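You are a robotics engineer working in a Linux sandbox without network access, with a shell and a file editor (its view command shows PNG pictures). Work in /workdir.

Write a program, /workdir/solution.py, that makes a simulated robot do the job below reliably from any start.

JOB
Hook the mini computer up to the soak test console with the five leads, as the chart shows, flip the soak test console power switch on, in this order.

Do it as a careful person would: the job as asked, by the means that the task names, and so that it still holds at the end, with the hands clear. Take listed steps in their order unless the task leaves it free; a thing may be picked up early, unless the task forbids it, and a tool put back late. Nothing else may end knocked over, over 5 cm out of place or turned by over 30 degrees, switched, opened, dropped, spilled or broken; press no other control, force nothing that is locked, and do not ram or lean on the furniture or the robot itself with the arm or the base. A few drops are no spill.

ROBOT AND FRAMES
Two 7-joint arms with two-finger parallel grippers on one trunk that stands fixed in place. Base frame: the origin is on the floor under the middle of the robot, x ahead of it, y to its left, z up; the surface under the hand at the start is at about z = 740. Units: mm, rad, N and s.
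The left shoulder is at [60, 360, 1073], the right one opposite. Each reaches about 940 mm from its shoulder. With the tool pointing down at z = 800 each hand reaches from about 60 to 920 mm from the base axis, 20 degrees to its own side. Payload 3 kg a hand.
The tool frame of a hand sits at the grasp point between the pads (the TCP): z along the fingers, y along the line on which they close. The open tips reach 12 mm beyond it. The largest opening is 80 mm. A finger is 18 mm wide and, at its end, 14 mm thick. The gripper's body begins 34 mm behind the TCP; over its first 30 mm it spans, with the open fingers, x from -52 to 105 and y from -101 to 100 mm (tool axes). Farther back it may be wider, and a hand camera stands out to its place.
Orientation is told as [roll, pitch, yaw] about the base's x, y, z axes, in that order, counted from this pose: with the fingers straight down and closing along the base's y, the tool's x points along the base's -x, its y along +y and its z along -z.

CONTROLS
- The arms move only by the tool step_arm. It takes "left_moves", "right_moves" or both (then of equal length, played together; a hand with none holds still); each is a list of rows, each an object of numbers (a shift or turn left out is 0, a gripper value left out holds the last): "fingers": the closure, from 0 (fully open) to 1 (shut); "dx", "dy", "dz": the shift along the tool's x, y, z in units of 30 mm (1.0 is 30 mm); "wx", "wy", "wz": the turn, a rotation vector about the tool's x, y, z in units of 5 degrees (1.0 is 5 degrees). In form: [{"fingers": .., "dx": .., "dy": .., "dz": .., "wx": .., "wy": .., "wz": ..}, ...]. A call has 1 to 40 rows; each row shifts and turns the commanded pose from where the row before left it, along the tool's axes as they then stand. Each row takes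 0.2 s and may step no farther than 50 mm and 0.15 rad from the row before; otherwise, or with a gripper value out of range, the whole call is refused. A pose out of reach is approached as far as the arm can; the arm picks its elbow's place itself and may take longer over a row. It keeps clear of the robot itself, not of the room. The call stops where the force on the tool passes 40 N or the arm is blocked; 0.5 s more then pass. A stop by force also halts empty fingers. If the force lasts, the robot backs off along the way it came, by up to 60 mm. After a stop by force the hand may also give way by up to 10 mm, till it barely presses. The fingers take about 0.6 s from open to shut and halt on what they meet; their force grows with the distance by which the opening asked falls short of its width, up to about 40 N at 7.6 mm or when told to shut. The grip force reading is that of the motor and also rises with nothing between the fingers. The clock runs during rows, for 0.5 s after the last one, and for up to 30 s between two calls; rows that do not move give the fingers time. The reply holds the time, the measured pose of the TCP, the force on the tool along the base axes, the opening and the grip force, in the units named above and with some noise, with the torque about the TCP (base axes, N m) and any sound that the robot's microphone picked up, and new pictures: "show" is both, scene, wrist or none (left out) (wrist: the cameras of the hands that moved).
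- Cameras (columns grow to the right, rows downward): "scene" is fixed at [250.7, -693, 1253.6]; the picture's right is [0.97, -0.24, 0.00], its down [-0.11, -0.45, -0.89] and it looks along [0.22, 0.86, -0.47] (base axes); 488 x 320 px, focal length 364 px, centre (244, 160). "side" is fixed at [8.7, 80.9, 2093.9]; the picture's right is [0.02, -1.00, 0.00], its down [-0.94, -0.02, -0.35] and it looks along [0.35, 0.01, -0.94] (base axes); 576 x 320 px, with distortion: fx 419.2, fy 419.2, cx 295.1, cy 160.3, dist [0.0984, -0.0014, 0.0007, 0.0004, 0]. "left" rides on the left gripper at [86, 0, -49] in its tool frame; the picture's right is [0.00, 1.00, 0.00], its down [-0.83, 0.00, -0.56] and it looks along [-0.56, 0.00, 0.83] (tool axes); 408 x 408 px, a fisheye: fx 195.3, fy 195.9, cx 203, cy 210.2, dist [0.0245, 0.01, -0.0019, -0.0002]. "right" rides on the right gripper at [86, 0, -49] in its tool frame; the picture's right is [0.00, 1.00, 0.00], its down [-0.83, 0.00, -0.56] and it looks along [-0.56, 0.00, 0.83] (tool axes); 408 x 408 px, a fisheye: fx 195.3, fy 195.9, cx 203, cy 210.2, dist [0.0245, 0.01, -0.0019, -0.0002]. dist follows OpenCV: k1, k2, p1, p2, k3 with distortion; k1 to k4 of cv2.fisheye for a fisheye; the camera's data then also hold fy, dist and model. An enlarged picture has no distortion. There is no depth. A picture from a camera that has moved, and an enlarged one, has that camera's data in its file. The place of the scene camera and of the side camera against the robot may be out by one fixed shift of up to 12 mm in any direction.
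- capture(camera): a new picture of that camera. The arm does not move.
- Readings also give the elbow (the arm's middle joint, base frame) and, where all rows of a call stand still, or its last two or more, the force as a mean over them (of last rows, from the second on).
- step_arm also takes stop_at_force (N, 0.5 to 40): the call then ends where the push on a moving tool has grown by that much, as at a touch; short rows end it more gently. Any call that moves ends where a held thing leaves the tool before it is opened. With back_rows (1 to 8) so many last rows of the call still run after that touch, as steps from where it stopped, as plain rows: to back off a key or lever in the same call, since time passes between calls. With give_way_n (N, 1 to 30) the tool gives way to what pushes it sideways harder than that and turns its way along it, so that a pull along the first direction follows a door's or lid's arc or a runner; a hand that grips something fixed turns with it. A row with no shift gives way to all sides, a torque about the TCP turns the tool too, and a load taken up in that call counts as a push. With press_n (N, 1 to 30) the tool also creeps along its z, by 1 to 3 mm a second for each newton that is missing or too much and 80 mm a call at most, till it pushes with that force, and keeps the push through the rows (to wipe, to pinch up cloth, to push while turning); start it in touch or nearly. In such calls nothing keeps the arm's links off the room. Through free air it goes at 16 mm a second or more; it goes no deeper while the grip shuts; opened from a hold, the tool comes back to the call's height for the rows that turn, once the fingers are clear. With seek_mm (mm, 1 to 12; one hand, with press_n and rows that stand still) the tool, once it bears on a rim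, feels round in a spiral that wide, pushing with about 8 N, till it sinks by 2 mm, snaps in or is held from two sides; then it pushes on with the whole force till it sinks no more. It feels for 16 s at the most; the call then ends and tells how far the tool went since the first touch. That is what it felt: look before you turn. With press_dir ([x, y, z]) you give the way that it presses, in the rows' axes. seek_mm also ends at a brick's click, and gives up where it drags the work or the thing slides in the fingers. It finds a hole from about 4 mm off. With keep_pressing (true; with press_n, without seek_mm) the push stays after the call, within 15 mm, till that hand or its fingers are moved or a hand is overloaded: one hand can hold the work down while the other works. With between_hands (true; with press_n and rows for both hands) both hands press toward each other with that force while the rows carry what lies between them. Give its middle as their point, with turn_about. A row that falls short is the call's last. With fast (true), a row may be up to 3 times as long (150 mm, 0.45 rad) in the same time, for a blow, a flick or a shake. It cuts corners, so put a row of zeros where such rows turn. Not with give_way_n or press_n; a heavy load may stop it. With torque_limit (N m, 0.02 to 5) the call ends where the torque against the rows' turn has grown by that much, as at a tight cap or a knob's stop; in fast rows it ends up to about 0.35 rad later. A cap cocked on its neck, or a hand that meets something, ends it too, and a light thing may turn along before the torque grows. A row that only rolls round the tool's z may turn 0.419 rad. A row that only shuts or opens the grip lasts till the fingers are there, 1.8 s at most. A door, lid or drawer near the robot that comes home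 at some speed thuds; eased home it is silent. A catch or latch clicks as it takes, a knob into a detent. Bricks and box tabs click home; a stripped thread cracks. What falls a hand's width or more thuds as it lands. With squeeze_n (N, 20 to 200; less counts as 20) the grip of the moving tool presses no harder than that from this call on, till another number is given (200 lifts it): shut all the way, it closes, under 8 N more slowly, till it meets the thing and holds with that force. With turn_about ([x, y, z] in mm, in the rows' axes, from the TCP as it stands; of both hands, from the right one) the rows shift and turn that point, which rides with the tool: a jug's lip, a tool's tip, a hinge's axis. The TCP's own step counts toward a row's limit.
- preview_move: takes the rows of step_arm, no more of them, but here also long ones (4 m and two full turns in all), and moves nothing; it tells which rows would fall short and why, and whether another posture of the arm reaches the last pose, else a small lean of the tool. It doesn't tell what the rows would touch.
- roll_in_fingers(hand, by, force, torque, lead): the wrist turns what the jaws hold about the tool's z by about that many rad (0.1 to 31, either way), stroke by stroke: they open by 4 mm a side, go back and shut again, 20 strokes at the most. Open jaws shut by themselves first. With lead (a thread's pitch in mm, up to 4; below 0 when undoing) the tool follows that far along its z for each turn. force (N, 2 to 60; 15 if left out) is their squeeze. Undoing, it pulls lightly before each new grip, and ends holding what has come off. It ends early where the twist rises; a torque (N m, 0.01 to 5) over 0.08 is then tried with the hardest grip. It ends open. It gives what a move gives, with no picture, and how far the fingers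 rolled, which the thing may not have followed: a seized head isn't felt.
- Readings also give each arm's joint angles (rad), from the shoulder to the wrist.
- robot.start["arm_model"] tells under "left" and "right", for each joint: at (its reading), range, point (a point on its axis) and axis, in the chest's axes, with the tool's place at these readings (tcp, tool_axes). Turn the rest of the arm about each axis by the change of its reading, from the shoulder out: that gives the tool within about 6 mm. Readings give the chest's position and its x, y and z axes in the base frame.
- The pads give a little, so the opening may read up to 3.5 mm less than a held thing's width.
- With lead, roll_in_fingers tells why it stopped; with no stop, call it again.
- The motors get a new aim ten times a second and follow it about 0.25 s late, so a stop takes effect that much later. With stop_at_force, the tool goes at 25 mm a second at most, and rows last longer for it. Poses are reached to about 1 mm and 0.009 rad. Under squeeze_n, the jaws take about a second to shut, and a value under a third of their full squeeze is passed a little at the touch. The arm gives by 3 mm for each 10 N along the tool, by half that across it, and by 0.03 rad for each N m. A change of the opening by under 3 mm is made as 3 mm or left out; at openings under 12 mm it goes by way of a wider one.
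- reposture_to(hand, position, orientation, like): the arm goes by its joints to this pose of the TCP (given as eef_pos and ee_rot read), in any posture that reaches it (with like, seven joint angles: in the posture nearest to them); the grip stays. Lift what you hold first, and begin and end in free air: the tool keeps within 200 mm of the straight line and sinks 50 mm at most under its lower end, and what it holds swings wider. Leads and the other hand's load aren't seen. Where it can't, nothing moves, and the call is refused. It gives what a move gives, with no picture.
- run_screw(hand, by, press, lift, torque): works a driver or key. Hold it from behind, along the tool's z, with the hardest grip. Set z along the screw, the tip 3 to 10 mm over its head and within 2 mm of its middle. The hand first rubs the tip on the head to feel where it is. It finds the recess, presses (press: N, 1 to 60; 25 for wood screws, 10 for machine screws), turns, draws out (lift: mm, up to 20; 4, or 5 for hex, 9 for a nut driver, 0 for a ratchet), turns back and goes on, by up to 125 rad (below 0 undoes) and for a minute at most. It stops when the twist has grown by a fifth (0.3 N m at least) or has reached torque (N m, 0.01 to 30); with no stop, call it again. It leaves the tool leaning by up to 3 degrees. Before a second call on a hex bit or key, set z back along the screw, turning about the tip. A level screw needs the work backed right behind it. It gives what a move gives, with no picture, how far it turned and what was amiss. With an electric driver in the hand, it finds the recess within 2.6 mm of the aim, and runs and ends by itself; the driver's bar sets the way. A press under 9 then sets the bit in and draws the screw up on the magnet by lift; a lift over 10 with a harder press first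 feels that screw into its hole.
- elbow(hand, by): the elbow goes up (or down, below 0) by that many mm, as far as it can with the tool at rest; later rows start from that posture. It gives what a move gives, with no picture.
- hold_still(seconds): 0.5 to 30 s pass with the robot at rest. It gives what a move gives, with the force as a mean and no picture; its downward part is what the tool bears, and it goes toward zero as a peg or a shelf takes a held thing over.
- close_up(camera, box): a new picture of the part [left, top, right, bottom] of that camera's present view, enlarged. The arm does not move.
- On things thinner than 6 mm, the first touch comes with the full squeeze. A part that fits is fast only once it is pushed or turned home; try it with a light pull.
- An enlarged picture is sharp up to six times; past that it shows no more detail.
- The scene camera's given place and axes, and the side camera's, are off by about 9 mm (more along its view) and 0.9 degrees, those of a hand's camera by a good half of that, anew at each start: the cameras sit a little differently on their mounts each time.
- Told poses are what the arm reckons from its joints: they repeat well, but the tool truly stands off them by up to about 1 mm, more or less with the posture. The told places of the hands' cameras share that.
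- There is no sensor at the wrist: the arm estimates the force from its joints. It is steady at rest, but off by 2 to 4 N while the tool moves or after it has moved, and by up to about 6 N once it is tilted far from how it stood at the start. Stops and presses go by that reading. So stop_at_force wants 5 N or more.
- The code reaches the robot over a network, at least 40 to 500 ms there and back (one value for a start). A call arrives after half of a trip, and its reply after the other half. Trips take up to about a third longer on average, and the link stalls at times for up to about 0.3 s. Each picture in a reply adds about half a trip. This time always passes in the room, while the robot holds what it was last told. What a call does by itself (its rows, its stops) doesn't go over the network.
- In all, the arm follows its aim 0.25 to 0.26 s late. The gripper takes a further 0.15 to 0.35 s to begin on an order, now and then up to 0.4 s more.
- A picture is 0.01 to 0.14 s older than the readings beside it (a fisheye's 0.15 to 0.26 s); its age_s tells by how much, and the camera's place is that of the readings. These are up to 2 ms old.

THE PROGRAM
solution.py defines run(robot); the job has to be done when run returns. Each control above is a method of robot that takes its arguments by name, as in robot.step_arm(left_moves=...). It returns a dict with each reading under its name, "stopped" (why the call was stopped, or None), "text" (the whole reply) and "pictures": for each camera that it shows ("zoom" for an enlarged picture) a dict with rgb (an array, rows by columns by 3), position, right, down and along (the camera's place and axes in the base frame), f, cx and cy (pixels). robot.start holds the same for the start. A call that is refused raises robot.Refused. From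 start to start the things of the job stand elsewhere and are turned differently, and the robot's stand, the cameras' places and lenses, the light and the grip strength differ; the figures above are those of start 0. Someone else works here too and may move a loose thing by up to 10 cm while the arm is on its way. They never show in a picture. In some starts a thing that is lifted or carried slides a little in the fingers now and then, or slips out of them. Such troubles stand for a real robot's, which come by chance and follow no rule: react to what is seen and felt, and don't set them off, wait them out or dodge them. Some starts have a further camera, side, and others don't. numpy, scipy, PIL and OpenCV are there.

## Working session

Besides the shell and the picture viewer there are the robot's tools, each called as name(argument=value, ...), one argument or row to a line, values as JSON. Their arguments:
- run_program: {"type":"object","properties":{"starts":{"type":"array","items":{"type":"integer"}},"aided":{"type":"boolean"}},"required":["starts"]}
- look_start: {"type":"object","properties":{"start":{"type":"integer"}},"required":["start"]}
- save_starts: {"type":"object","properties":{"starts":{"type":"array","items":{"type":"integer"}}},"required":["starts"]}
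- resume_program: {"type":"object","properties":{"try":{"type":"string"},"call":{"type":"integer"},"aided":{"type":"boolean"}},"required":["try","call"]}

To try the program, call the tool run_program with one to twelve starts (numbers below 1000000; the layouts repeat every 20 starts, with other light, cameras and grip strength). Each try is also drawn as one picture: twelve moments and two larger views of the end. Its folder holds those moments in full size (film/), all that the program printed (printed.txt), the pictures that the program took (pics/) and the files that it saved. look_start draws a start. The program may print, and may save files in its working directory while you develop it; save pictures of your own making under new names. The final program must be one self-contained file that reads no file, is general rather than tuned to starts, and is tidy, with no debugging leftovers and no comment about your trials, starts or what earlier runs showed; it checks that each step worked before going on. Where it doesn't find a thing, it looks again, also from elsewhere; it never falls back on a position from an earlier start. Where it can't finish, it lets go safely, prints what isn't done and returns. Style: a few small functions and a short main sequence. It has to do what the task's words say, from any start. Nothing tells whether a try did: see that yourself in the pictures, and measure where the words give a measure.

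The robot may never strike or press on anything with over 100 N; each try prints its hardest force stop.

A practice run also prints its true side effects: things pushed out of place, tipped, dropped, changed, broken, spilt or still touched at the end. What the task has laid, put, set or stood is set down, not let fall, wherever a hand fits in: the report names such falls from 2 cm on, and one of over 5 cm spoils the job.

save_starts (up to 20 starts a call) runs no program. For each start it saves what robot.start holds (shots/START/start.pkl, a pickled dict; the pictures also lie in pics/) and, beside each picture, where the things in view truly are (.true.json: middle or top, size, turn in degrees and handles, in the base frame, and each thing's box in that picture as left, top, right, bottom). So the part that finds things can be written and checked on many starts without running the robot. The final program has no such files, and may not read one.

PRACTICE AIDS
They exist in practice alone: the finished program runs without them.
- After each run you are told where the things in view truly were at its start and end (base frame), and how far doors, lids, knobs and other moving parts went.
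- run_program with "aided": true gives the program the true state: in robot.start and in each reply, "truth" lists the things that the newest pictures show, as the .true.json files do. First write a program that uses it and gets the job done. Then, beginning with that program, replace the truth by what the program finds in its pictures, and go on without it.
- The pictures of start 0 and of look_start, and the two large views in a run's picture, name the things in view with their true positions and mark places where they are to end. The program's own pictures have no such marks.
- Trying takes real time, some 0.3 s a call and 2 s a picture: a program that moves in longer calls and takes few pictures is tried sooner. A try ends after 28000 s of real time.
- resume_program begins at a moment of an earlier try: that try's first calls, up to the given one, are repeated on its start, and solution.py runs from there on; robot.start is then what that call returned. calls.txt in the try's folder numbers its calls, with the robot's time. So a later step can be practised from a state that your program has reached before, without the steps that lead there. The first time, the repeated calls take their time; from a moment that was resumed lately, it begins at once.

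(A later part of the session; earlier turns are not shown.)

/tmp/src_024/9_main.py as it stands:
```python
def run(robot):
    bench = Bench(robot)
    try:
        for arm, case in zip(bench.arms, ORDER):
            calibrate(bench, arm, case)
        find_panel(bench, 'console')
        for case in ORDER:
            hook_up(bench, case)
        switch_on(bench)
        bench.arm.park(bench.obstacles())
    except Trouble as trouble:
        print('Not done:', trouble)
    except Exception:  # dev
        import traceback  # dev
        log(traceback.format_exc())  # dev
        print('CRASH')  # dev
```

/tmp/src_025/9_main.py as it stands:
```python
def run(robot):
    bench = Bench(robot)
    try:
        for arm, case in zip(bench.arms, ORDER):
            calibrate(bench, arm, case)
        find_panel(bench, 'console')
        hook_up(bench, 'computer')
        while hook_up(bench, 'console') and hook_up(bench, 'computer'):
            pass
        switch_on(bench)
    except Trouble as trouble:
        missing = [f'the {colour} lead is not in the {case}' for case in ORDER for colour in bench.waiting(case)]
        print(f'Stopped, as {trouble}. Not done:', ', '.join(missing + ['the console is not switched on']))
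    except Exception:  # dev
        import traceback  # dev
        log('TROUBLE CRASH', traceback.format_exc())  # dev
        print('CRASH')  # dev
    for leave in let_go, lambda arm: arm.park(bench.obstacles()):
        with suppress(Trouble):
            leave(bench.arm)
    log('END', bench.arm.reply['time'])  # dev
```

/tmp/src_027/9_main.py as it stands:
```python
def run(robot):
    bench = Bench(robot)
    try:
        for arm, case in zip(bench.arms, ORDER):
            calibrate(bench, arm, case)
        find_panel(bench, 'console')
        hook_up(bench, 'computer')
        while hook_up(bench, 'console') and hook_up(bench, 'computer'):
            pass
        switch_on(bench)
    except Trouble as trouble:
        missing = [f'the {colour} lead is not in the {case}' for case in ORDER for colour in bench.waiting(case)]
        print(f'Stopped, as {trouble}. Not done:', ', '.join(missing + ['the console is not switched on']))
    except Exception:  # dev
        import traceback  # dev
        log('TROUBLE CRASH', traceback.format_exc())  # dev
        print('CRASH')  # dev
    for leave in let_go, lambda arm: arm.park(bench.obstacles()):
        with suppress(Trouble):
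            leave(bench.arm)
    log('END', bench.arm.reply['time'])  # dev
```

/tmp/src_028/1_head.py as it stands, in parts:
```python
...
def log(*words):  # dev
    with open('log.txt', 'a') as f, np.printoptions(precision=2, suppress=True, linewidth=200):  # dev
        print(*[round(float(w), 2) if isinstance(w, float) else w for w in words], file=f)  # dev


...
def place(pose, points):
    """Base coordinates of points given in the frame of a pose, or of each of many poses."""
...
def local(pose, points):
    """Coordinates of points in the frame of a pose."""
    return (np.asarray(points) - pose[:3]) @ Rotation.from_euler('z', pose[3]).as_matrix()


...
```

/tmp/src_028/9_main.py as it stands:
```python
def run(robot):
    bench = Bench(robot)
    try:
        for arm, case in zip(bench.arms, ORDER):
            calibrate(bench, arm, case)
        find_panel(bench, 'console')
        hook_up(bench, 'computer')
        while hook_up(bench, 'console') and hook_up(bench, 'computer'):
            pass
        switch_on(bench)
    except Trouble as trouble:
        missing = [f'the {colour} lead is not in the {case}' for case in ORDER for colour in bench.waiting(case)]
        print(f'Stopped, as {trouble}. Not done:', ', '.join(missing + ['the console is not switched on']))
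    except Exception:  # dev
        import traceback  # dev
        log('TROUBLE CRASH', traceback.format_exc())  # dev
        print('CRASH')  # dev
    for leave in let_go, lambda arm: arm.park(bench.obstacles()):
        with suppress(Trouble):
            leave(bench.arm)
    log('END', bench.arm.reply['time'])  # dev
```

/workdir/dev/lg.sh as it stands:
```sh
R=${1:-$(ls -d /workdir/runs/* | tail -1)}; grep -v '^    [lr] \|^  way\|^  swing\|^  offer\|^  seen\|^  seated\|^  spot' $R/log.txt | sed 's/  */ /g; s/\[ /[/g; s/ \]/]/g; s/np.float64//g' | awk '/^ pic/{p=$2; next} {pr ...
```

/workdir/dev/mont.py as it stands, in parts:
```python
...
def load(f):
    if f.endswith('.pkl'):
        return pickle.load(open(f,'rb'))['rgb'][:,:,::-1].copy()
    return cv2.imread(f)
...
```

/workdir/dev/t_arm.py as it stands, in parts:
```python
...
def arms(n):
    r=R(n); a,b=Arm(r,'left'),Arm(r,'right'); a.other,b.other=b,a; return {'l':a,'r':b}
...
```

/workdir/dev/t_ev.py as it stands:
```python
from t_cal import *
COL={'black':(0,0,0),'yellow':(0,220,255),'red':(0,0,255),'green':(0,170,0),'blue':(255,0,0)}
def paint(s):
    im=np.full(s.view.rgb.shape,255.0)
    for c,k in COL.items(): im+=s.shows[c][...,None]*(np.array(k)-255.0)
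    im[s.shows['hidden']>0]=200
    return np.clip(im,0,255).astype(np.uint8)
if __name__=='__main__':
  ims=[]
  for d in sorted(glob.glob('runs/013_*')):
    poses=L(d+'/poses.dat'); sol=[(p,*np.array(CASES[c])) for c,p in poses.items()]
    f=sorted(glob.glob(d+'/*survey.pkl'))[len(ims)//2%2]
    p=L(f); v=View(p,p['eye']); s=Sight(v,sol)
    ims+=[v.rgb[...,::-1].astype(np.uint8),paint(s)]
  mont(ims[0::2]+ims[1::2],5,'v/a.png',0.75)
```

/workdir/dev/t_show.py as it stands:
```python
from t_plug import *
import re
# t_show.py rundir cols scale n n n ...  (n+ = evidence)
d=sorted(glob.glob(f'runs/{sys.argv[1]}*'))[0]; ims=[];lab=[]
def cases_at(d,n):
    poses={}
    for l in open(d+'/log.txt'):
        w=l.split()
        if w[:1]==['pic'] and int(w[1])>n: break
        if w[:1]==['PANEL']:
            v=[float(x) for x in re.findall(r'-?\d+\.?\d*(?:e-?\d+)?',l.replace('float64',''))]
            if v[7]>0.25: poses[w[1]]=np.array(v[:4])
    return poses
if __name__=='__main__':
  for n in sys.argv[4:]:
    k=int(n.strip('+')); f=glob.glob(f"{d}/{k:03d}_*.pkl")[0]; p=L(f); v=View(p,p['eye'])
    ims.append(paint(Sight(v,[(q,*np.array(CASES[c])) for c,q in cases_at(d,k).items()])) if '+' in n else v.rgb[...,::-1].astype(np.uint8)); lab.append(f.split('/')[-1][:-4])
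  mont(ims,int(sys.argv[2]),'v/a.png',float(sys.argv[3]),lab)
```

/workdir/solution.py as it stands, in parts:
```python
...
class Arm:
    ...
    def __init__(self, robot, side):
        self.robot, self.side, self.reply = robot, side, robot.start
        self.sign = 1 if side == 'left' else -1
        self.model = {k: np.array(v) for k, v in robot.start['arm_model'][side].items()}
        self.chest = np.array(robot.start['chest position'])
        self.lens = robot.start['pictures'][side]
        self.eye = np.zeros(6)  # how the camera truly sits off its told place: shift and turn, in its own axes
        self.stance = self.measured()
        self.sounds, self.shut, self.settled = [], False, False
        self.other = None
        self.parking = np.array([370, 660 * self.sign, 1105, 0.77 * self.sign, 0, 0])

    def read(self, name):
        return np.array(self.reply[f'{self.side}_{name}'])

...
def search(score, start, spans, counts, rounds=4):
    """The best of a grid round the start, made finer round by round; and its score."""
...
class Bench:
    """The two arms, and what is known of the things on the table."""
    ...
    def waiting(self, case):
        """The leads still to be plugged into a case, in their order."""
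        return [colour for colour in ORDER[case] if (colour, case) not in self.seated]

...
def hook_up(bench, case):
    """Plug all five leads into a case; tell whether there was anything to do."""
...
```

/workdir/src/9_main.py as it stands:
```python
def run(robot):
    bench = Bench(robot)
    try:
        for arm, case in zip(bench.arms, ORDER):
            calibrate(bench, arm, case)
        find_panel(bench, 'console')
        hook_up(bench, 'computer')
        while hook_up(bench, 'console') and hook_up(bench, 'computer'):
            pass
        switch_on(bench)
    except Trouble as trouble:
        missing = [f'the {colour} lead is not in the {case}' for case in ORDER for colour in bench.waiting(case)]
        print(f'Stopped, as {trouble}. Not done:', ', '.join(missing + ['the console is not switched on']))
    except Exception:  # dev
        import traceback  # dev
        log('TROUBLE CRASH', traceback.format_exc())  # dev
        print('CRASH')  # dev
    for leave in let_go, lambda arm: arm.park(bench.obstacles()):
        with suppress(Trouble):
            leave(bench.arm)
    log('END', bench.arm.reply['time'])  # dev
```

```bash
cd /workdir; cat > dev/t_push.py <<'EOF'
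import sys,glob,re,numpy as np
def nums(s): return [float(x) for x in re.findall(r'-?\d+\.?\d*(?:e-?\d+)?',s.replace('float64',''))]
ok=[]
for d in sorted(sum([glob.glob(f'/workdir/runs/{a}*') for a in sys.argv[1:]],[])):
    cur=None;last=None
    def flush():
        if cur and len(cur['p'])>0:
            if len(cur['p'])==1 and cur['p'][0][1]: ok.append((cur['c'],cur['p'][0][0][0]+cur['h'][0],cur['h'][2]))
            else: print(d.split('start')[-1].ljust(2),cur['pic'].ljust(3),cur['c'],'hand',cur['h'][:3],'as',cur['as'],' | '.join(f"{np.round(a,1).tolist()}{'*' if s else ''}" for a,s in cur['p']))
    for l in open(d+'/log.txt'):
        w=l.split()
        if not w: continue
        if w[0]=='pic': pic=w[1]
        if w[0]=='STEP': flush(); cur=None; c=w[2][:3]+'-'+w[3][:3]
        if w[0]=='socket':
            n=nums(l); cur=dict(c=c,pic=pic,h=n[4:8] if len(n)>7 else [0,0,0,0],p=[]); cur['as']=n[1]
        if w[0]=='pushed' and cur: cur['p'].append((nums(l)[1:4],'snap' in l))
        if w[0]=='SEEK' and cur: cur['p'].append((nums(l)[0:3],'snap' in l))
    flush()
for c in sorted({o[0] for o in ok}): print(c,[round(o[1]) for o in ok if o[0]==c])
EOF
python dev/t_push.py 027 028
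```

```text
12 19  gre-com hand [-2.57, 0.58, -0.23] as 0.2 [6.5, -0.9, 0.3] | [6.7, -1.8, -0.3]*
12 44  red-com hand [-0.88, 0.48, -1.24] as 0.42 [0.8, 1.5, 0.0] | [27.5, 10.5, 1.6]*
13 19  gre-com hand [-2.18, -0.71, 0.09] as 0.45 [10.3, -1.5, -0.8] | [5.7, -2.0, -0.7]*
13 26  yel-com hand [-1.33, -0.3, 1.0] as 0.18 [-0.3, 1.1, -0.5] | [3.6, 1.4, -0.5] | [9.5, 8.4, -1.3]*
13 91  blu-con hand [0.02, -0.78, -0.89] as -2.31 [-2.5, -2.3, 0.2] | [6.5, -0.1, 1.1]*
18 24  blu-com hand [0.36, -0.97, -0.88] as -0.53 [-2.7, -0.2, -1.0] | [4.6, 1.2, -0.5]*
18 52  bla-con hand [-2.88, 0.68, 1.91] as 1.87 [-3.4, 2.3, 0.1] | [3.7, 1.4, -0.0] | [9.5, 5.0, -0.9]*
18 70  blu-con hand [-0.08, 0.5, -0.24] as 1.85 [-2.1, 2.6, 0.0] | [5.3, 0.9, 0.6]*
6  19  gre-com hand [-0.22, -0.33, -0.32] as 0.77 [0.8, 0.5, 0.1] | [6.1, -1.2, -0.5]*
6  26  yel-com hand [1.48, -0.15, 0.2] as 0.85 [-9.3, 1.1, 0.2] | [2.8, 2.2, 1.2] | [-8.1, 2.8, 1.2]
6  33  yel-com hand [-0.21, -0.56, 0.6] as -0.22 [-10.5, -0.4, -0.1] | [12.3, -0.3, 0.2]*
6  88  yel-con hand [0.24, -0.27, -0.52] as 0.51 [-1.7, 0.6, 0.4] | [7.5, 0.1, 1.3]*
7  47  gre-com hand [-2.45, -2.12, 0.58] as 5.57 [22.6, 3.0, -0.5] | [5.2, -2.0, -1.5] | [28.4, 3.9, -1.0]*
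7  55  yel-com hand [1.11, 0.49, 0.14] as 0.37 [-8.6, 0.8, -0.1] | [2.2, -1.6, 1.1] | [-1.5, 2.5, 0.2]
7  69  yel-com hand [0.12, -1.34, -0.05] as 5.72 [-7.9, 5.0, 0.5] | [3.0, 0.1, 0.5] | [5.2, 7.1, -0.4]*
7  112 red-con hand [-2.19, -1.69, -0.72] as 2.67 [1.6, 1.9, -0.0] | [23.9, 5.0, 1.6]*
20 26  yel-com hand [-0.96, -0.07, 0.0] as 1.0 [-8.3, 0.7, 0.8] | [12.4, -0.1, 1.0]*
20 72  yel-con hand [1.58, -1.28, -2.0] as 0.29 [-4.2, 0.2, 0.4] | [6.1, 0.7, 1.1]*
21 23  yel-com hand [-0.07, -0.08, -1.0] as 1.31 [-8.7, 2.2, 0.9] | [12.4, 0.5, 1.2]*
21 37  bla-com hand [-1.51, 0.36, 0.0] as 1.52 [-3.0, 1.4, 0.5] | [7.7, 0.8, 0.7]*
21 68  red-con hand [-1.33, -0.07, 0.0] as 1.39 [-2.0, 1.6, 0.6] | [2.2, 0.7, -0.4] | [7.6, 2.3, -1.5]*
23 30  gre-com hand [-3.84, -0.71, 0.0] as 0.26 [0.3, -0.6, -0.1] | [16.2, -5.3, -1.0]
23 51  bla-com hand [0.61, 0.38, 0.0] as 0.08 [-2.0, 1.1, 0.5] | [27.5, 10.8, 1.4]*
23 75  bla-con hand [-5.87, -0.78, 1.0] as 0.38 [21.9, 4.3, -3.4] | [2.5, 4.4, -2.9] | [25.5, 5.0, -2.9]*
25 19  gre-com hand [-4.53, -0.27, 0.0] as 2.05 [10.9, -1.6, 0.2] | [19.0, -6.3, -0.3]*
25 33  blu-com hand [2.69, 1.41, -1.0] as 1.26 [-4.7, 2.1, 0.4] | [2.6, -0.5, 5.0] | [5.0, 7.9, 5.5]
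25 55  blu-com hand [-0.32, 0.43, 1.0] as 1.1 [24.5, 3.0, 0.5] | [4.9, 5.7, 0.2]*
25 72  red-com hand [-3.14, 0.16, -1.0] as 2.05 [-0.8, 2.3, 0.1] | [2.5, 2.1, 0.6] | [9.2, 3.6, -0.8]*
25 110 bla-con hand [2.08, 0.7, -2.0] as 1.38 [-7.0, 2.8, -0.5] | [7.3, 1.2, 2.8]*
29 25  gre-com hand [-1.76, 0.86, 0.0] as -1.33 [16.1, -4.3, -0.4] | [2.4, -1.9, 0.7] | [25.8, -3.0, 0.6]*
29 32  yel-com hand [-0.31, 0.9, -2.0] as -1.22 [-0.8, -1.9, 1.1] | [6.6, 3.7, 2.1] | [5.5, 2.6, 1.9]*
29 43  bla-com hand [0.96, 0.38, -1.0] as -1.62 [-1.3, -1.3, 0.6] | [24.8, 9.0, 2.6]*
29 70  bla-con hand [-0.93, 0.18, 3.99] as -1.19 [8.8, -1.1, 0.3] | [11.1, 3.7, -2.5]*
29 98  gre-con hand [-1.95, 0.43, -1.0] as -1.07 [1.2, -1.1, 1.5] | [4.3, 0.2, 1.9] | [12.9, -3.5, 0.3]*
30 16  gre-com hand [-2.31, 1.94, -1.0] as -1.47 [7.6, -3.5, 0.3] | [23.1, -8.0, 0.7] | [29.1, -9.4, 0.6]
31 28  gre-com hand [-1.14, 1.32, 0.0] as 0.09 [0.4, -1.7, -0.0] | [5.5, -1.1, -0.9] | [14.4, -1.1, -3.1]*
31 35  yel-com hand [-1.67, 1.51, 3.09] as 0.19 [-11.2, 0.1, 0.5] | [15.5, -0.2, -3.6]*
31 56  red-com hand [-1.26, 0.71, -2.0] as 0.61 [23.6, 4.4, -0.0] | [2.3, 6.4, 1.4] | [33.9, 6.7, -1.1]
31 69  red-com hand [-1.8, 0.64, 0.0] as 0.75 [28.0, 3.6, -0.2] | [9.7, 6.2, 0.1] | [45.9, 7.1, -1.1]*
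31 89  bla-con hand [-2.92, -0.15, 5.0] as 0.28 [-3.1, -0.6, -0.0] | [10.8, 1.1, -1.7] | [20.1, 4.2, -4.5]*
31 126 gre-con hand [-2.93, 0.22, -1.0] as 0.17 [-0.6, 0.0, 0.7] | [4.7, -0.1, 1.8] | [13.6, -2.9, 0.3]*
32 32  yel-com hand [-0.14, -0.2, 0.0] as -0.46 [-4.0, -0.4, 0.5] | [4.4, 0.4, 0.7]*
32 43  bla-com hand [1.52, 0.25, 0.0] as -0.2 [-8.9, 0.9, -0.0] | [27.9, 8.3, 0.6]*
32 61  bla-con hand [-2.53, 0.29, 3.89] as -0.01 [-3.6, 0.7, 0.1] | [9.9, 0.8, -1.7] | [10.1, 2.4, -2.0]*
32 68  red-con hand [-30.24, 0.4, -4.0] as -0.24 [-7.6, 0.3, 0.4] | [12.9, 0.1, 3.9]*
32 72  yel-con hand [0.9, -0.42, -1.0] as -0.04 [-2.9, -0.3, 0.7] | [4.8, 0.7, 0.1]*
35 20  yel-com hand [1.53, -1.58, 1.0] as 0.53 [-3.9, -0.3, -0.0] | [18.8, -3.9, -0.0]*
35 34  bla-com hand [1.49, -1.76, 0.0] as -0.57 [4.0, 1.5, 0.4] | [11.4, 7.0, 1.8]*
37 19  gre-com hand [-1.59, -0.08, 0.0] as 0.19 [22.8, -2.2, -0.5] | [9.3, -5.0, -0.5] | [32.3, -4.5, -0.5]*
47 29  yel-com hand [-0.49, 0.24, 0.48] as -1.22 [-6.0, -0.0, -0.4] | [13.6, 2.6, -0.2]*
47 73  bla-con hand [-7.96, 0.39, 5.49] as 0.85 [22.9, 5.3, -0.4] | [-1.4, 7.6, -1.0] | [31.6, 8.4, -2.3]*
47 80  red-con hand [-3.54, 1.31, 0.0] as -0.99 [0.5, -1.2, 0.2] | [2.6, -0.2, 1.1] | [7.3, -1.2, -0.3]*
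47 98  gre-con hand [-3.47, 0.15, -1.0] as -1.17 [1.9, -1.2, 1.4] | [6.1, -1.1, 1.9] | [16.1, -4.2, 0.3]*
bla-com [2, 10, 0, 9, 3, 6, 3, 0, 5, 3, 10]
bla-con [1, -1, 2, 6, 1, 21, -1, 0]
blu-com [3, 4, 3, 1, 5, 2, 1, 0, 3, 1, -1, 0, 3, 1]
blu-con [1, 3, 2, -1, 0, 4, 0, 2, 0, 2]
gre-com [3, 9, 4, 5, 2, 5, 17, 23]
gre-con [1, 2, 3, 4, 1, 0, -1, -2, 1]
red-com [4, 2, 2, 5, 6, 1, 3, 1, 2, -32, 0, 2, 6]
red-con [1, 1, 1, 4, 2, 0, 0, 3, 3, 1]
yel-com [4, 1, 3, 0, 0, 1, -1]
yel-con [1, 0, 1, 0, 0, 0, 4, 1, 1, 1]
```

```bash
cd /workdir; bash dev/lg.sh runs/028_start30 150 | grep -v "fit z" | sed -n '16,50p'; python dev/t_show.py 028_start30 4 0.85 14 16 17 18 19 22 23 24;  grep -A12 "pic 16 " runs/028_start30/log.txt | sed 's/  */ /g; s/ q \[.*\]\( stop\| \[.h\| *$\)/\1/' | cut -c1-120
```

```text
12: hover yellow [2.02 -1.77 0.] -0.01 1.06 truly [0.43 -0.91 -0.5 0.]
13:PANEL computer [490. 386.72 782. -0.09] moved [0.28 0.01 0.] 0.5783307 left
14: covered green [0.02]
14:STEP plug_in green computer 0 116.4
15: hover green [-0.34 -1.05 0.] -0.01 0.78 truly [-1.02 -1.22 0.5 -0.]
15: held green Grip(back=20.5, height=(1.5), tilt=0.21) -1.9
16: socket [11.05 -1.47 0.] 0.80092645 in hand [-2.31 1.94 -1. 0.01] roll -0.0
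16: pushed 20 [7.59 -3.47 0.29] [-1.6 -5.2 -0.7] []
16: SEEK [23.14 -7.97 0.69] .1, 1073.0] chest axes: [[1.0, 0.0, 0.0], [0.0, 1.0, 0.0], [0.0, 0.0, 1.0]] stopped in row 3 (left hand): it sank and bear
16: pushed 36 [29.13 -9.4 0.59] [-6.1 1.3 1.] []
16:TROUBLE the green plug did not go into the computer
17:PANEL computer [494.38 378.4 782. -0.03] moved [5.13 -7.88 0.] 0.553245 right
18: covered green [0.17]
18:STEP stage green computer 0 188.2
19: hover green [2.03 3.56 0.] -0.05 0.85 truly [-5.62 0.79 3.5 0.03]
19: held green Grip(back=27, height=(4.0), tilt=0.17) -1.2
19: to [-55. -276. -36.5] -0.48 Grip(back=27, height=(4.0), tilt=0.17)
20:PANEL computer [494.44 378.59 782. -0.03] moved [0.06 0.19 0.] 0.55055636 right
23: covered green [0.05]
23:STEP stage green computer 1 231.7
24: hover green [-47.8 -5.34 0.] -2.93 0.76 truly [-0.66 3.11 0.5 0.01]
24:TROUBLE the green plug is not where it was seen
25:PANEL computer [494.12 378.79 782. -0.03] moved [-0.33 0.19 0.] 0.55052114 right
28: covered green [0.04]
28:STEP plug_in green computer 1 281.0
28:STEP move green computer 0 281.0
29: hover green [-18.15 -7.48 0.] -0.01 0.42 truly [-37.75 -5.37 0.5 -2.9]
29:TROUBLE the green plug is not where it was seen
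30:PANEL computer [494.31 380.73 782. -0.03] moved [0.13 1.95 0.] 0.576466 left
33: covered green [0.08]
33:STEP stage green computer 2 306.4
34: hover green [-46.42 -5.22 0.] -2.93 0.76 truly [-0.5 3.08 0.5 0.02]
34:TROUBLE the green plug is not where it was seen
35:PANEL computer [494.24 378.31 782. -0.03] moved [-0. -2.42 0.] 0.5518002 right
38: covered green [0.03]
 pic 16 held_green
 fit z 782.0
 socket [11.05 -1.47 0. ] 0.80092645 in hand [-2.31 1.94 -1. 0.01] roll -0.0
 l step 139.0 [433.6 194. 791.3] [-0. -0.21 -0.09] F [-1.5 0.1 0.3] w 9.4 
 l step 145.2 [458.7 189.3 791.9] [-0. -0.2 -0.09] F [-1.6 -5.2 -0.7] w 9.4 stopped in row 28 (left hand): the force on 
 pushed 20 [ 7.59 -3.47 0.29] [-1.6 -5.2 -0.7] []
 l step 146.0 [458.7 189.4 791.9] [-0.01 -0.21 -0.1 ] F [ 5.3 -7.6 -1.4] w 9.4 
 l step 158.2 [479.2 181.4 792.3] [ 0.06 -0.17 -0.06] F [-3.5 0.8 -1.9] w 9.4 stopped in row 3 (left hand): it sank and 
 SEEK [23.14 -7.97 0.69] .1, 1073.0] chest axes: [[1.0, 0.0, 0.0], [0.0, 1.0, 0.0], [0.0, 0.0, 1.0]] stopped in row 3 (l
 l step 161.2 [479.6 181.4 792.2] [ 0.06 -0.16 -0.07] F [-6.1 1.3 1. ] w 9.4 stopped in row 12 (left hand): the force on
 pushed 36 [29.13 -9.4 0.59] [-6.1 1.3 1. ] []
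 l step 164.0 [430.1 183.9 792.3] [ 0.06 -0.16 -0.06] F [-0.1 -2.2 1. ] w 9.4 
TROUBLE the green plug did not go into the computer
```

View /workdir/v/a.png

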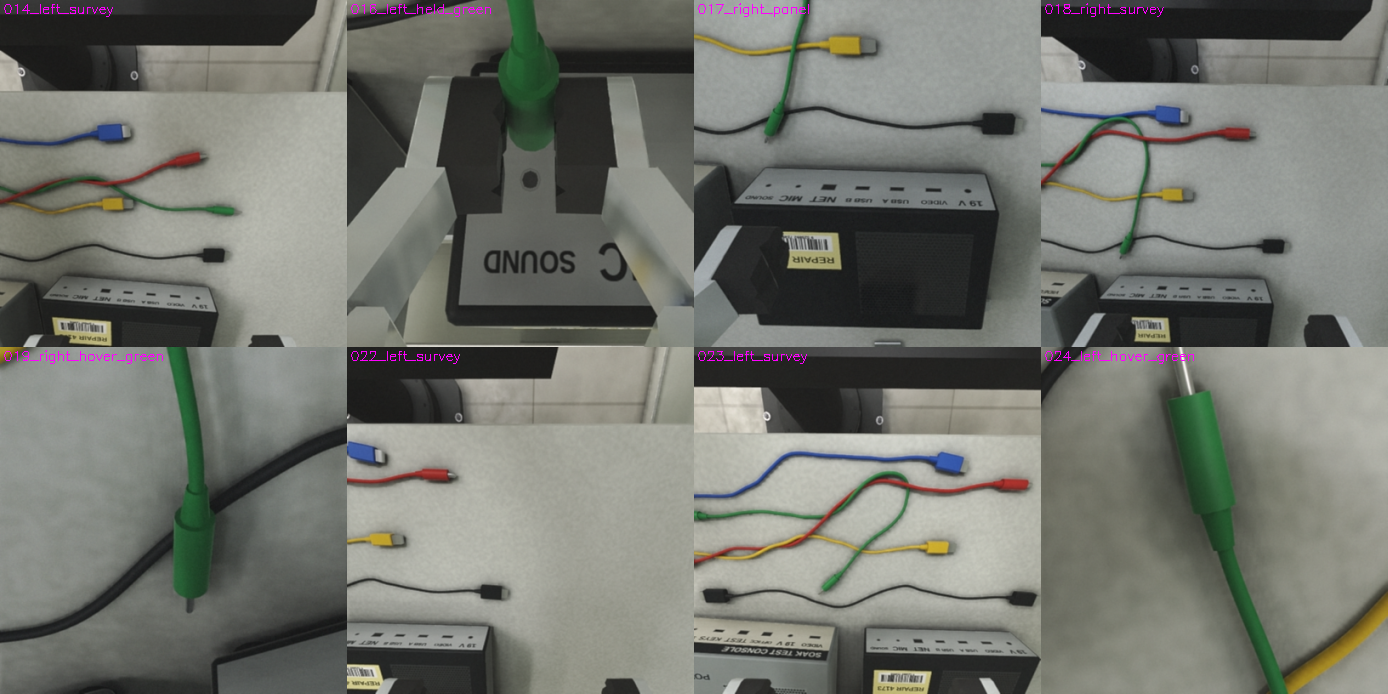

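```bash
cd /workdir; python - <<'EOF'
import sys; sys.path.insert(0,'dev')
from t_plug import *
import json,glob
ims=[]
for s in (10,17,5):
    p=L(f'shots/{s}/start.pkl')
    im=p['pictures']['scene']['rgb'][...,::-1]
    ims.append(cv2.resize(im[60:260,130:430],None,fx=2.2,fy=2.2,interpolation=cv2.INTER_CUBIC))
    im=p['pictures']['left']['rgb'][...,::-1]
    ims.append(cv2.resize(im[40:240,53:353],None,fx=2.2,fy=2.2,interpolation=cv2.INTER_CUBIC))
cv2.imwrite('v/a.png',np.vstack([np.hstack(ims[i:i+2]) for i in (0,2)]))
print({t['name'] for f in glob.glob('shots/10/pics/*true.json') for t in (lambda j: j if isinstance(j,list) else j.get('things',j))(json.load(open(f)))})
EOF
```

```text
{'black video plug', 'green sound lead', 'blue usb lead', 'black video lead', 'green sound plug', 'soak test console power switch', 'red power lead', 'yellow network plug', 'blue usb plug', 'red power plug', 'yellow network lead'}
```

View /workdir/v/a.png

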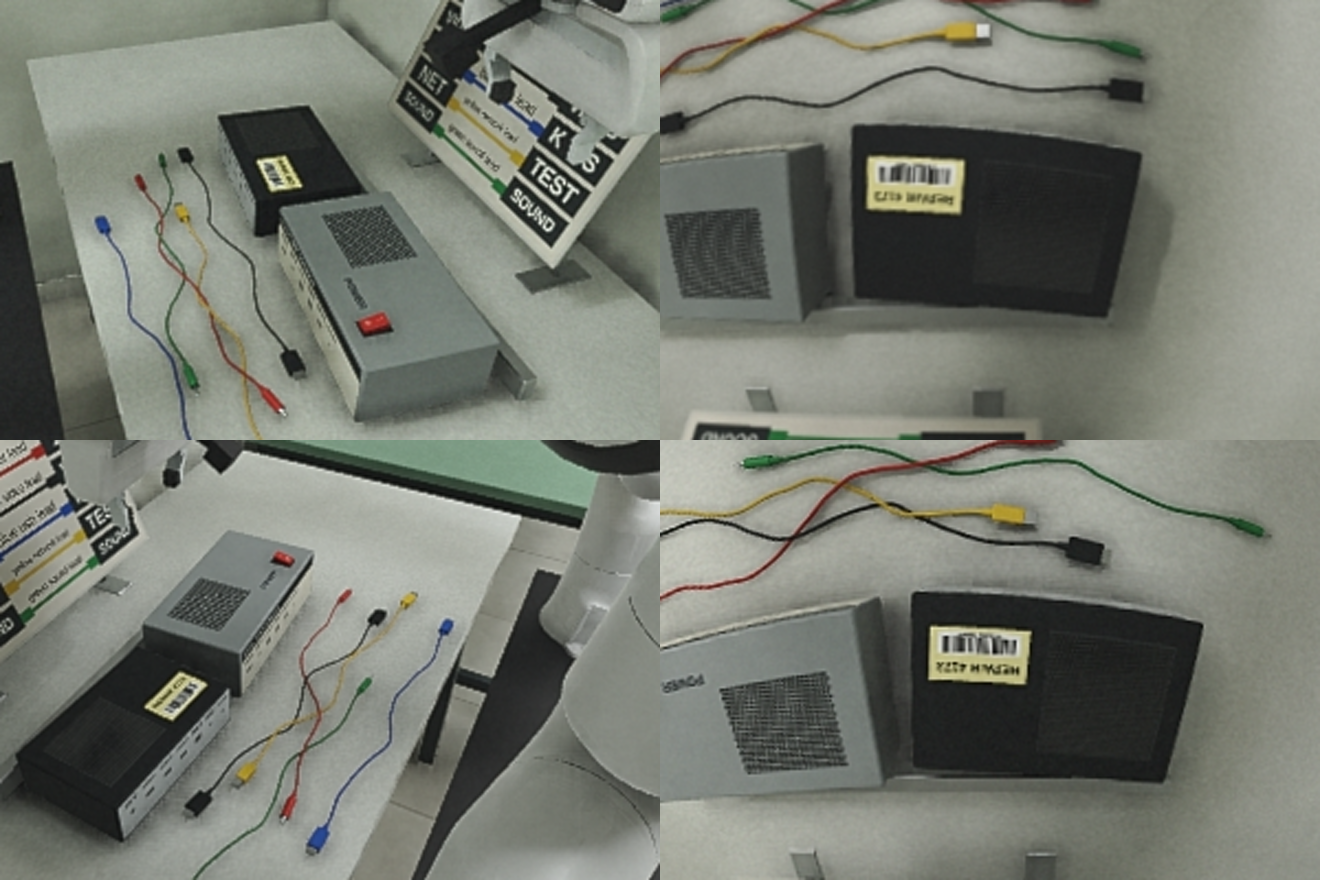

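```bash
cd /workdir; bash dev/lg.sh runs/028_start35 130 | grep -v "fit z\|PANEL" | grep -A28 "STEP move red console"; ls runs/028_start35 | grep survey | tr '\n' ' ' | sed 's/_[a-z]*_survey.pkl//g'
```

```text
41:STEP move red console 0 381.1
42: hover red [2.97 0.72 0.] 0.0 0.95 truly [0.1 -2.56 1. 0.]
42: held red Grip(back=7, height=(4.0), tilt=0) -1.6
42: to [-195. -108. -36.] -1.87 Grip(back=7, height=(4.0), tilt=0)
44:STEP rake black console 0 413.5
44: rake [-49.79 -126.03 -24.66] [-0. 0.1 0.] 45.0 False 2.74
45: hover black [0.52 0.07 0.] 0.07 0.85 truly [1.54 -2.31 -0.5 -0.]
47: covered black [0.]
47:STEP plug_in black console 0 439.1
48: hover black [-0.27 1.12 0.] 0.09 0.81 truly [2.26 -3.27 -0.5 0.01]
48: held black Grip(back=20.5, height=(1.5), tilt=0.21) -1.0
49: socket [-0.51 -0.39 0.] 0.82629585 in hand [-0.3 -1.51 0. -0.01] roll -0.0
49: pushed 20 [-1.19 -1.45 0.49] [-0.6 1.8 0.6] ['heard: snap']
51:STEP rake green console 0 478.4
51: rake [-47.37 12.79 -27.15] [-0. 0.25 0.] 81.88 True 2.79
52: hover green [0.28 -1.92 0.] 0.06 0.85 truly [-3.37 5.23 1.5 0.71]
52:TROUBLE the hand came down on something
54:STEP rake green console 1 505.9
54: rake [-48.87 3.92 -26.37] [-0. 0.42 0.] 82.81 True 5.58
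55: hover green [1.54 -0.12 0.] 0.01 0.91 truly [-1.08 2.8 0.5 0.15]
55:TROUBLE the hand came down on something
57:STEP rake green console 2 539.2
57: rake [-45.61 3.07 -27.15] [-0. 0.25 0.] 83.64 True 1.02
58: hover green [0.29 -2.23 0.] 0.02 0.92 truly [-1. -0.03 0.5 0.1]
58:TROUBLE the hand came down on something
60:STEP rake green console 3 565.8
60: rake [-70.7 -14.77 -28.16] [0. 0.1 0.] 56.54 True 14.95
61: hover green [0.87 -0.09 0.] 0.01 0.92 truly [-1. 1.02 -0.5 -0.]
61:TROUBLE the hand came down on something
005 008 011 015 018 022 025 029 032 036 041 044 047 051 054 057 060 063 066 069 072 075 078 081 084 
```

```bash
cd /workdir; for s in 29 23 37; do echo == $s; awk '/^  pic/{p=$2" "$3} /^STEP/{s=$0} /passe[sd] 40|over 40|force on the tool (passed|was|rose)|blocked/{print p, s, $0}' runs/028_start$s/log.txt | sed 's/  */ /g; s/ q \[[^]]*\]//' | cut -c1-260; done; cat runs/028_start*/log.txt | grep -o "stopped in row.*" | sed 's/[0-9][0-9.]*/N/g; s/left\|right/X/g' | cut -c1-70 | sort | uniq -c
```

```text
== 29
25 held_green STEP plug_in green computer 0 195.3 l step 242.7 [585.1 170.1 792.1] [-0.15 -0.15 0.11] F [0.7 0.9 2.7] w 9.6 stopped in row 18 (left hand): the force on the tool passed its limit at 64 N (the readings are from after the ['heard: snap']
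== 23
30 held_green STEP plug_in green computer 1 327.1 l step 373.4 [579.9 289.5 790.5] [-0.16 -0.17 0.12] F [ 0.3 -0.4 -0.3] w 9.9 stopped in row 3 (left hand): the force on the tool passed its limit at 40 N (the readings are from after the ['heard: snap']
30 held_green STEP plug_in green computer 1 327.1 SEEK [16.2 -5.26 -1. ] nap stops so far: 1, the hardest at 40 N stopped in row 3 (left hand): the force on the tool passed its limit at 40 N (the readings are from after the stop); the commanded pose is now the
106 switch STEP plug_in green console 0 1298.2 l step 1369.1 [627.5 -6.9 853.8] [ 0. 0.25 -0.09] F [-1.3 0.7 -0.9] w 0.0 stopped in row 18 (left hand): the force on the tool passed its limit at 40 N (the readings are from after the ['heard: click']
== 37
19 held_green STEP plug_in green computer 0 168.4 l step 229.8 [479.1 125.6 791. ] [-0.14 -0.18 0. ] F [-1.4 -1.2 0.9] w 9.5 stopped in row 10 (left hand): the force on the tool passed its limit at 40 N (the readings are from after the ['heard: snap']
     68 stopped in row N (X hand): it sank and bears again, or is held from tw
    196 stopped in row N (X hand): the force on the tool changed by as much as
      5 stopped in row N (X hand): the force on the tool passed its limit at N
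```

```bash
cd /workdir; python dev/t_show.py 028_start35 4 0.85 5 41 44 47 50 52 60 63 66 67 72 73; grep -A10 "pic 25 " runs/028_start29/log.txt | sed 's/  */ /g; s/ q \[[^]]*\]//' | cut -c1-110 | grep "^ [lr] "; tail -12 runs/028_start39/log.txt | sed 's/  */ /g' | cut -c1-170
```

```text
 l step 221.5 [541.4 168.6 791.1] [-0.15 -0.21 0.1 ] F [0.5 0.1 0.3] w 9.3 
 l step 229.8 [575.5 168.1 791.1] [-0.16 -0.19 0.1 ] F [ 0.1 -0.9 -0.1] w 9.3 stopped in row 38 (left hand): t
 l step 230.8 [575.5 168.1 791.1] [-0.16 -0.19 0.1 ] F [ 4.9 -1.6 -0.7] w 9.3 
 l step 238.5 [575.8 169.2 792.2] [-0.15 -0.17 0.1 ] F [-0.3 -1.4 0.1] w 9.3 stopped in row 3 (left hand): it 
 l step 242.7 [585.1 170.1 792.1] [-0.15 -0.15 0.11] F [0.7 0.9 2.7] w 9.6 stopped in row 18 (left hand): the 
 l repo 829.7 [ 616.5 -155.5 918.7] [ 0.01 -0.25 -0.06] F [1.2 1.7 2.8] w 79.4 q [ 1.01 0.75 -0.3 1.45 0.05 0.78 0.71] 
 l hold 830.8 [ 616.5 -155.4 918.6] [ 0. -0.25 -0.06] F [1.1 1.5 2.8] w 79.4 q [ 1.01 0.75 -0.3 1.45 0.05 0.78 0.71] 
 pic 95 switch
SWITCH 5790 [ 49.33 -195.98 63. ] ['heard: snap'] [(-0.0, array([ 35.88, -205.05, 54. ]))]
 l step 832.4 [ 616.5 -155.5 918.6] [ 0. -0.25 -0.06] F [1.1 1.4 2.8] w 0.0 q [ 1.01 0.75 -0.3 1.45 0.05 0.78 0.71] 
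 swing left [ 370. 660. 1105. 0.77 0. 0. ] 1
 way attempt 3 dist 2.01 slack 0.67 room 67.58
 l repo 834.6 [ 644.3 1.8 1031.2] [ 0.04 -0.26 -0.1 ] F [1.3 0.2 0.8] w 0.0 q [ 0.92 0.37 -0.38 1.77 -0.03 0.81 0.5 ] 
 l repo 836.1 [ 609.4 158.2 1094.4] [ 0.03 -0.24 -0.14] F [ 0.6 -0.3 1.2] w 0.0 q [ 0.81 -0.02 -0.44 2.09 -0.13 0.84 0.31] 
 l repo 837.5 [ 555.7 465.6 1114.8] [ 0.04 -0.14 0.33] F [ 0.4 1.2 -1.6] w 0.0 q [ 0.47 -0.28 -0.62 2.23 -0.26 1.02 0.32] 
 l repo 839.7 [ 370.8 659.9 1104.3] [0. 0. 0.77] F [ 1.2 -0.8 0.5] w 0.0 q [ 0.01 -0.5 -0.69 2.37 -0.33 1.2 0.28] 
END 839.7
```

View /workdir/v/a.png

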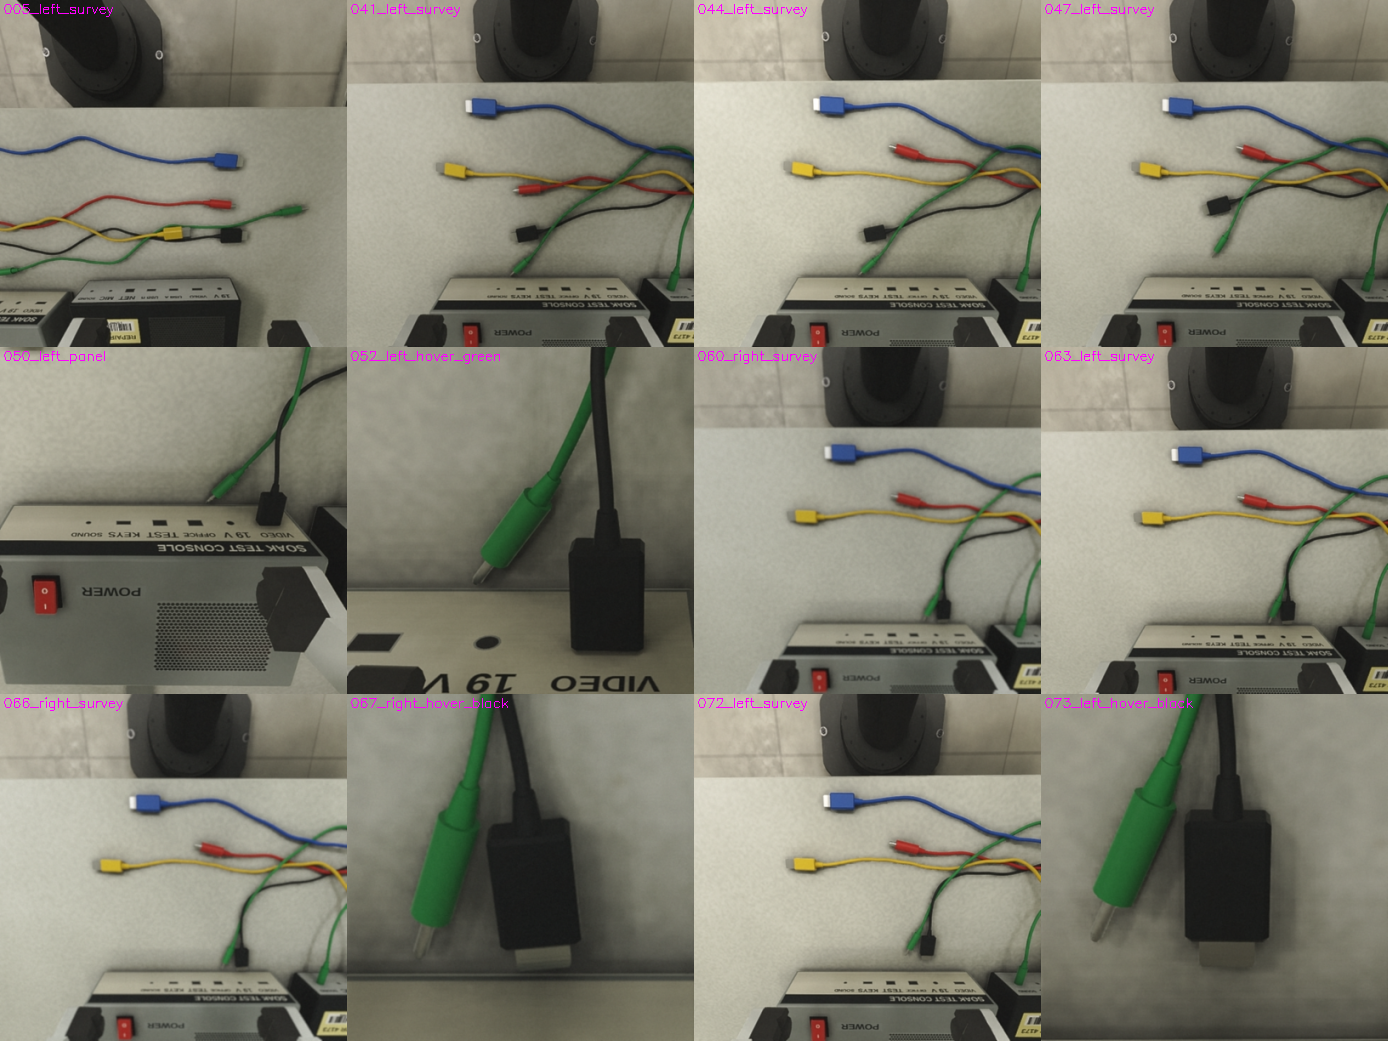

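```bash
cd /workdir
cat dev/build.sh; ls shots | tr '\n' ' '; head -3 runs/028_start37/calls.txt | cut -c1-150; grep -n "close_up" runs/028_start37/calls.txt | sed -n '15,20p' | cut -c1-150; cat dev/ed.py; cat dev/t_plug.py | head -20
```

```text
#!/bin/bash
# build.sh [main file]: dev build -> solution.py
cd /workdir; cat src/[1-8]_*.py ${1:-src/9_main.py} > solution.py; python -m pyflakes solution.py 2>/dev/null; python -c "import ast;ast.parse(open('/workdir/solution.py').read())"
0 1 10 11 12 13 14 15 16 17 18 19 2 3 4 5 6 7 8 9 1 2.9 s reposture_to
2 5.7 s reposture_to
3 7.8 s step_arm
89:89 142.6 s close_up
105:105 168.7 s close_up
106:106 169.6 s close_up
116:116 188.9 s close_up
128:128 206.8 s close_up
141:141 241.7 s close_up
def sub(path, *pairs):
    s = open('/workdir/src/' + path).read()
    for a, b in zip(pairs[::2], pairs[1::2]):
        assert s.count(a) == 1, (path, s.count(a), a)
        s = s.replace(a, b)
    open('/workdir/src/' + path, 'w').write(s)
from t_ev import *
def tplugs(truth,c):
    out=[]
    for t in truth:
        if t['name'].startswith(c) and 'plug' in t['name'] and t['centre'][2]<775:
            h=(np.radians(t['yaw'])+1.5*np.pi)%(2*np.pi)-np.pi
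            out.append(shifted(np.r_[t['centre'],h],t['size'][2]/2-PLUGS[c].tip))
    return out
def wrap(a): return (a+np.pi)%(2*np.pi)-np.pi
if __name__=='__main__':
  T={c:[] for c in PLUGS}; F={c:[] for c in PLUGS}; t0=time.time()
  fs=sorted(glob.glob('runs/013*/*survey.pkl'))+sorted(glob.glob('runs/020*/*survey.pkl'))+sorted(glob.glob('runs/019*/*survey.pkl'))
  for f in fs:
    d=f.rsplit('/',1)[0]
    if '013' in d: poses=L(d+'/poses.dat')
    else: poses={'computer':np.array([472.,372,782,0]),'console':np.array([490.,94,782,0])}
    p=L(f); v=View(p,p['eye']); s=Sight(v,[(q,*np.array(CASES[c])) for c,q in poses.items()])
    name=min(poses,key=lambda c:abs(poses[c][1]-100-p['stance'][1]))
    for c in PLUGS:
        tp=tplugs(p['truth'],c)
```

save_starts(
  starts=[37,35,25,30,39],
)

```text
shots/37: start.pkl, pics/000_scene.true.json, pics/000_right.true.json, pics/000_left.true.json, pics/000_side.true.json
shots/35: start.pkl, pics/000_scene.true.json, pics/000_right.true.json, pics/000_left.true.json, pics/000_side.true.json
shots/25: start.pkl, pics/000_scene.true.json, pics/000_right.true.json, pics/000_left.true.json, pics/000_side.true.json
shots/30: start.pkl, pics/000_scene.true.json, pics/000_right.true.json, pics/000_left.true.json, pics/000_side.true.json
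shots/39: start.pkl, pics/000_scene.true.json, pics/000_right.true.json, pics/000_left.true.json, pics/000_side.true.json
```

```bash
cd /workdir; cat > dev/resume.py <<'EOF'
# resume.py <rundir name> <pic> [body.py]: builds solution.py that goes on after that picture; prints the call number
import sys,re,pickle,glob,numpy as np,subprocess,json,os
run,pic=sys.argv[1],int(sys.argv[2]); d='/workdir/runs/'+run; start=re.search(r'start(\d+)',run).group(1)
def nums(s): return [float(x) for x in re.findall(r'-?\d+\.?\d*(?:e-?\d+)?',s.replace('float64',''))]
S=pickle.load(open(f'/workdir/shots/{start}/start.pkl','rb'))
conv=lambda v: v.tolist() if isinstance(v,np.ndarray) else {k:conv(x) for k,x in v.items()} if isinstance(v,dict) else v
base={'arm_model':conv(S['arm_model']),'chest position':conv(np.array(S['chest position']))}
lens={s:{k:conv(v) for k,v in S['pictures'][s].items() if k!='rgb'} for s in ('left','right')}
cases={};eyes={};seated=[];loose={};step=None;edge={}
for l in open(d+'/log.txt'):
    w=l.split()
    if not w: continue
    if w[0]=='pic' and int(w[1])>pic: break
    if w[0]=='pic': at=int(w[1])
    if w[0]=='EYE': eyes[w[1]]=nums(l)[:3]
    if w[0]=='PANEL' and nums(l)[7]>0.35: cases[w[1]]=nums(l)[:4]
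    if w[0]=='STEP': step=(w[2],w[3])
    if w[0] in 'lr' and 'snap' in l and at<pic: seated.append(step)
f=sorted(glob.glob(f'{d}/{pic:03d}_*.pkl'))[0]; side=os.path.basename(f).split('_')[1]
call=[l.split()[0] for l in open(d+'/calls.txt') if l.split()[-1] in('close_up','capture')][pic-1]
main=open('/workdir/src/9_main.py').read()
body=open(sys.argv[3]).read() if len(sys.argv)>3 else '''
def body(bench):
    hook_up(bench, 'computer') if bench.waiting('computer') else None
    hook_up(bench, 'console')
'''
open('/tmp/main_resume.py','w').write(f'''
{body}

def run(robot):
    robot.start = dict(robot.hold_still(seconds=0.5), **{base!r})
    robot.start['pictures'] = {{s: dict(v, rgb=np.zeros((408, 408, 3), np.uint8)) for s, v in {lens!r}.items()}}
    global spot_computer, spot_console
    kept = spot_computer, spot_console
    spot_computer = spot_console = lambda view: [None]
    bench = Bench(robot)
    spot_computer, spot_console = kept
    bench.cases = {{k: np.array(v) for k, v in {dict(sorted(cases.items()))!r}.items()}}
    bench.seated = set({seated!r})
    for arm in bench.arms:
        arm.eye[:3] = {eyes!r}[arm.side]
        log('EYE', arm.side, arm.eye[:3], 1.0)
    for case, pose in bench.cases.items():
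        log('PANEL', case, pose, 'moved', np.zeros(3), 1.0, 'left')
    bench.arm = bench.arms[{side!r} == 'right']
    try:
        body(bench)
    except Exception:
        import traceback
        log('TROUBLE CRASH', traceback.format_exc())
        print('CRASH')
    log('END', bench.arm.reply['time'])
''')
subprocess.run(['bash','/workdir/dev/build.sh','/tmp/main_resume.py'])
print('call',call,'seated',seated,side)
EOF
python dev/resume.py 028_start37 17
```

```text
call 106 seated [] right
```

```bash
cd /workdir; python - <<'EOF'
import sys,glob,re; sys.path.insert(0,'dev')
from t_plug import *
def nums(s): return [float(x) for x in re.findall(r'-?\d+\.?\d*(?:e-?\d+)?',s.replace('float64',''))]
for d in sorted(glob.glob('runs/028*')):
    first={};last={}
    for l in open(d+'/log.txt'):
        w=l.split()
        if w[:1]==['PANEL'] and nums(l)[7]>0.35: last[w[1]]=np.array(nums(l)[:4]); first.setdefault(w[1],last[w[1]])
    f=lambda P: (local(P['computer'],place(P['console'],[[0,28,0],[0,-265,0]]))[:,0].round(0).tolist(), round(local(P['computer'],place(P['console'],[0,28,0]))[1]+220), P['computer'][3],P['console'][3])
    print(d[-2:],f(first),f(last))
EOF
```

```text
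20 ([1.0, -8.0], -20, np.float64(-0.01), np.float64(-0.04)) ([-2.0, -13.0], -20, np.float64(-0.0), np.float64(-0.04))
21 ([-23.0, -55.0], -19, np.float64(0.13), np.float64(0.02)) ([-3.0, -58.0], -16, np.float64(0.14), np.float64(-0.05))
23 ([-13.0, -42.0], -43, np.float64(0.08), np.float64(-0.02)) ([0.0, -26.0], -47, np.float64(0.0), np.float64(-0.09))
25 ([26.0, 17.0], -44, np.float64(-0.02), np.float64(-0.05)) ([4.0, -11.0], -35, np.float64(-0.01), np.float64(-0.06))
29 ([-3.0, -47.0], -37, np.float64(0.07), np.float64(-0.08)) ([3.0, -26.0], -52, np.float64(-0.01), np.float64(-0.11))
30 ([19.0, 22.0], -49, np.float64(-0.09), np.float64(-0.08)) ([0.0, -15.0], -42, np.float64(-0.03), np.float64(-0.08))
31 ([-26.0, -64.0], -41, np.float64(0.12), np.float64(-0.01)) ([-5.0, -13.0], -57, np.float64(0.0), np.float64(-0.03))
32 ([-9.0, -33.0], -47, np.float64(0.09), np.float64(0.01)) ([-5.0, -11.0], -52, np.float64(0.01), np.float64(-0.01))
35 ([22.0, 16.0], -33, np.float64(0.02), np.float64(-0.0)) ([-1.0, -1.0], -37, np.float64(-0.0), np.float64(-0.0))
37 ([10.0, 42.0], -41, np.float64(-0.06), np.float64(0.05)) ([-22.0, -16.0], -35, np.float64(0.03), np.float64(0.05))
39 ([14.0, 17.0], -42, np.float64(-0.07), np.float64(-0.06)) ([-6.0, -24.0], -37, np.float64(-0.0), np.float64(-0.06))
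47 ([2.0, 2.0], -22, np.float64(-0.01), np.float64(-0.01)) ([-1.0, -22.0], -21, np.float64(0.01), np.float64(-0.06))
```

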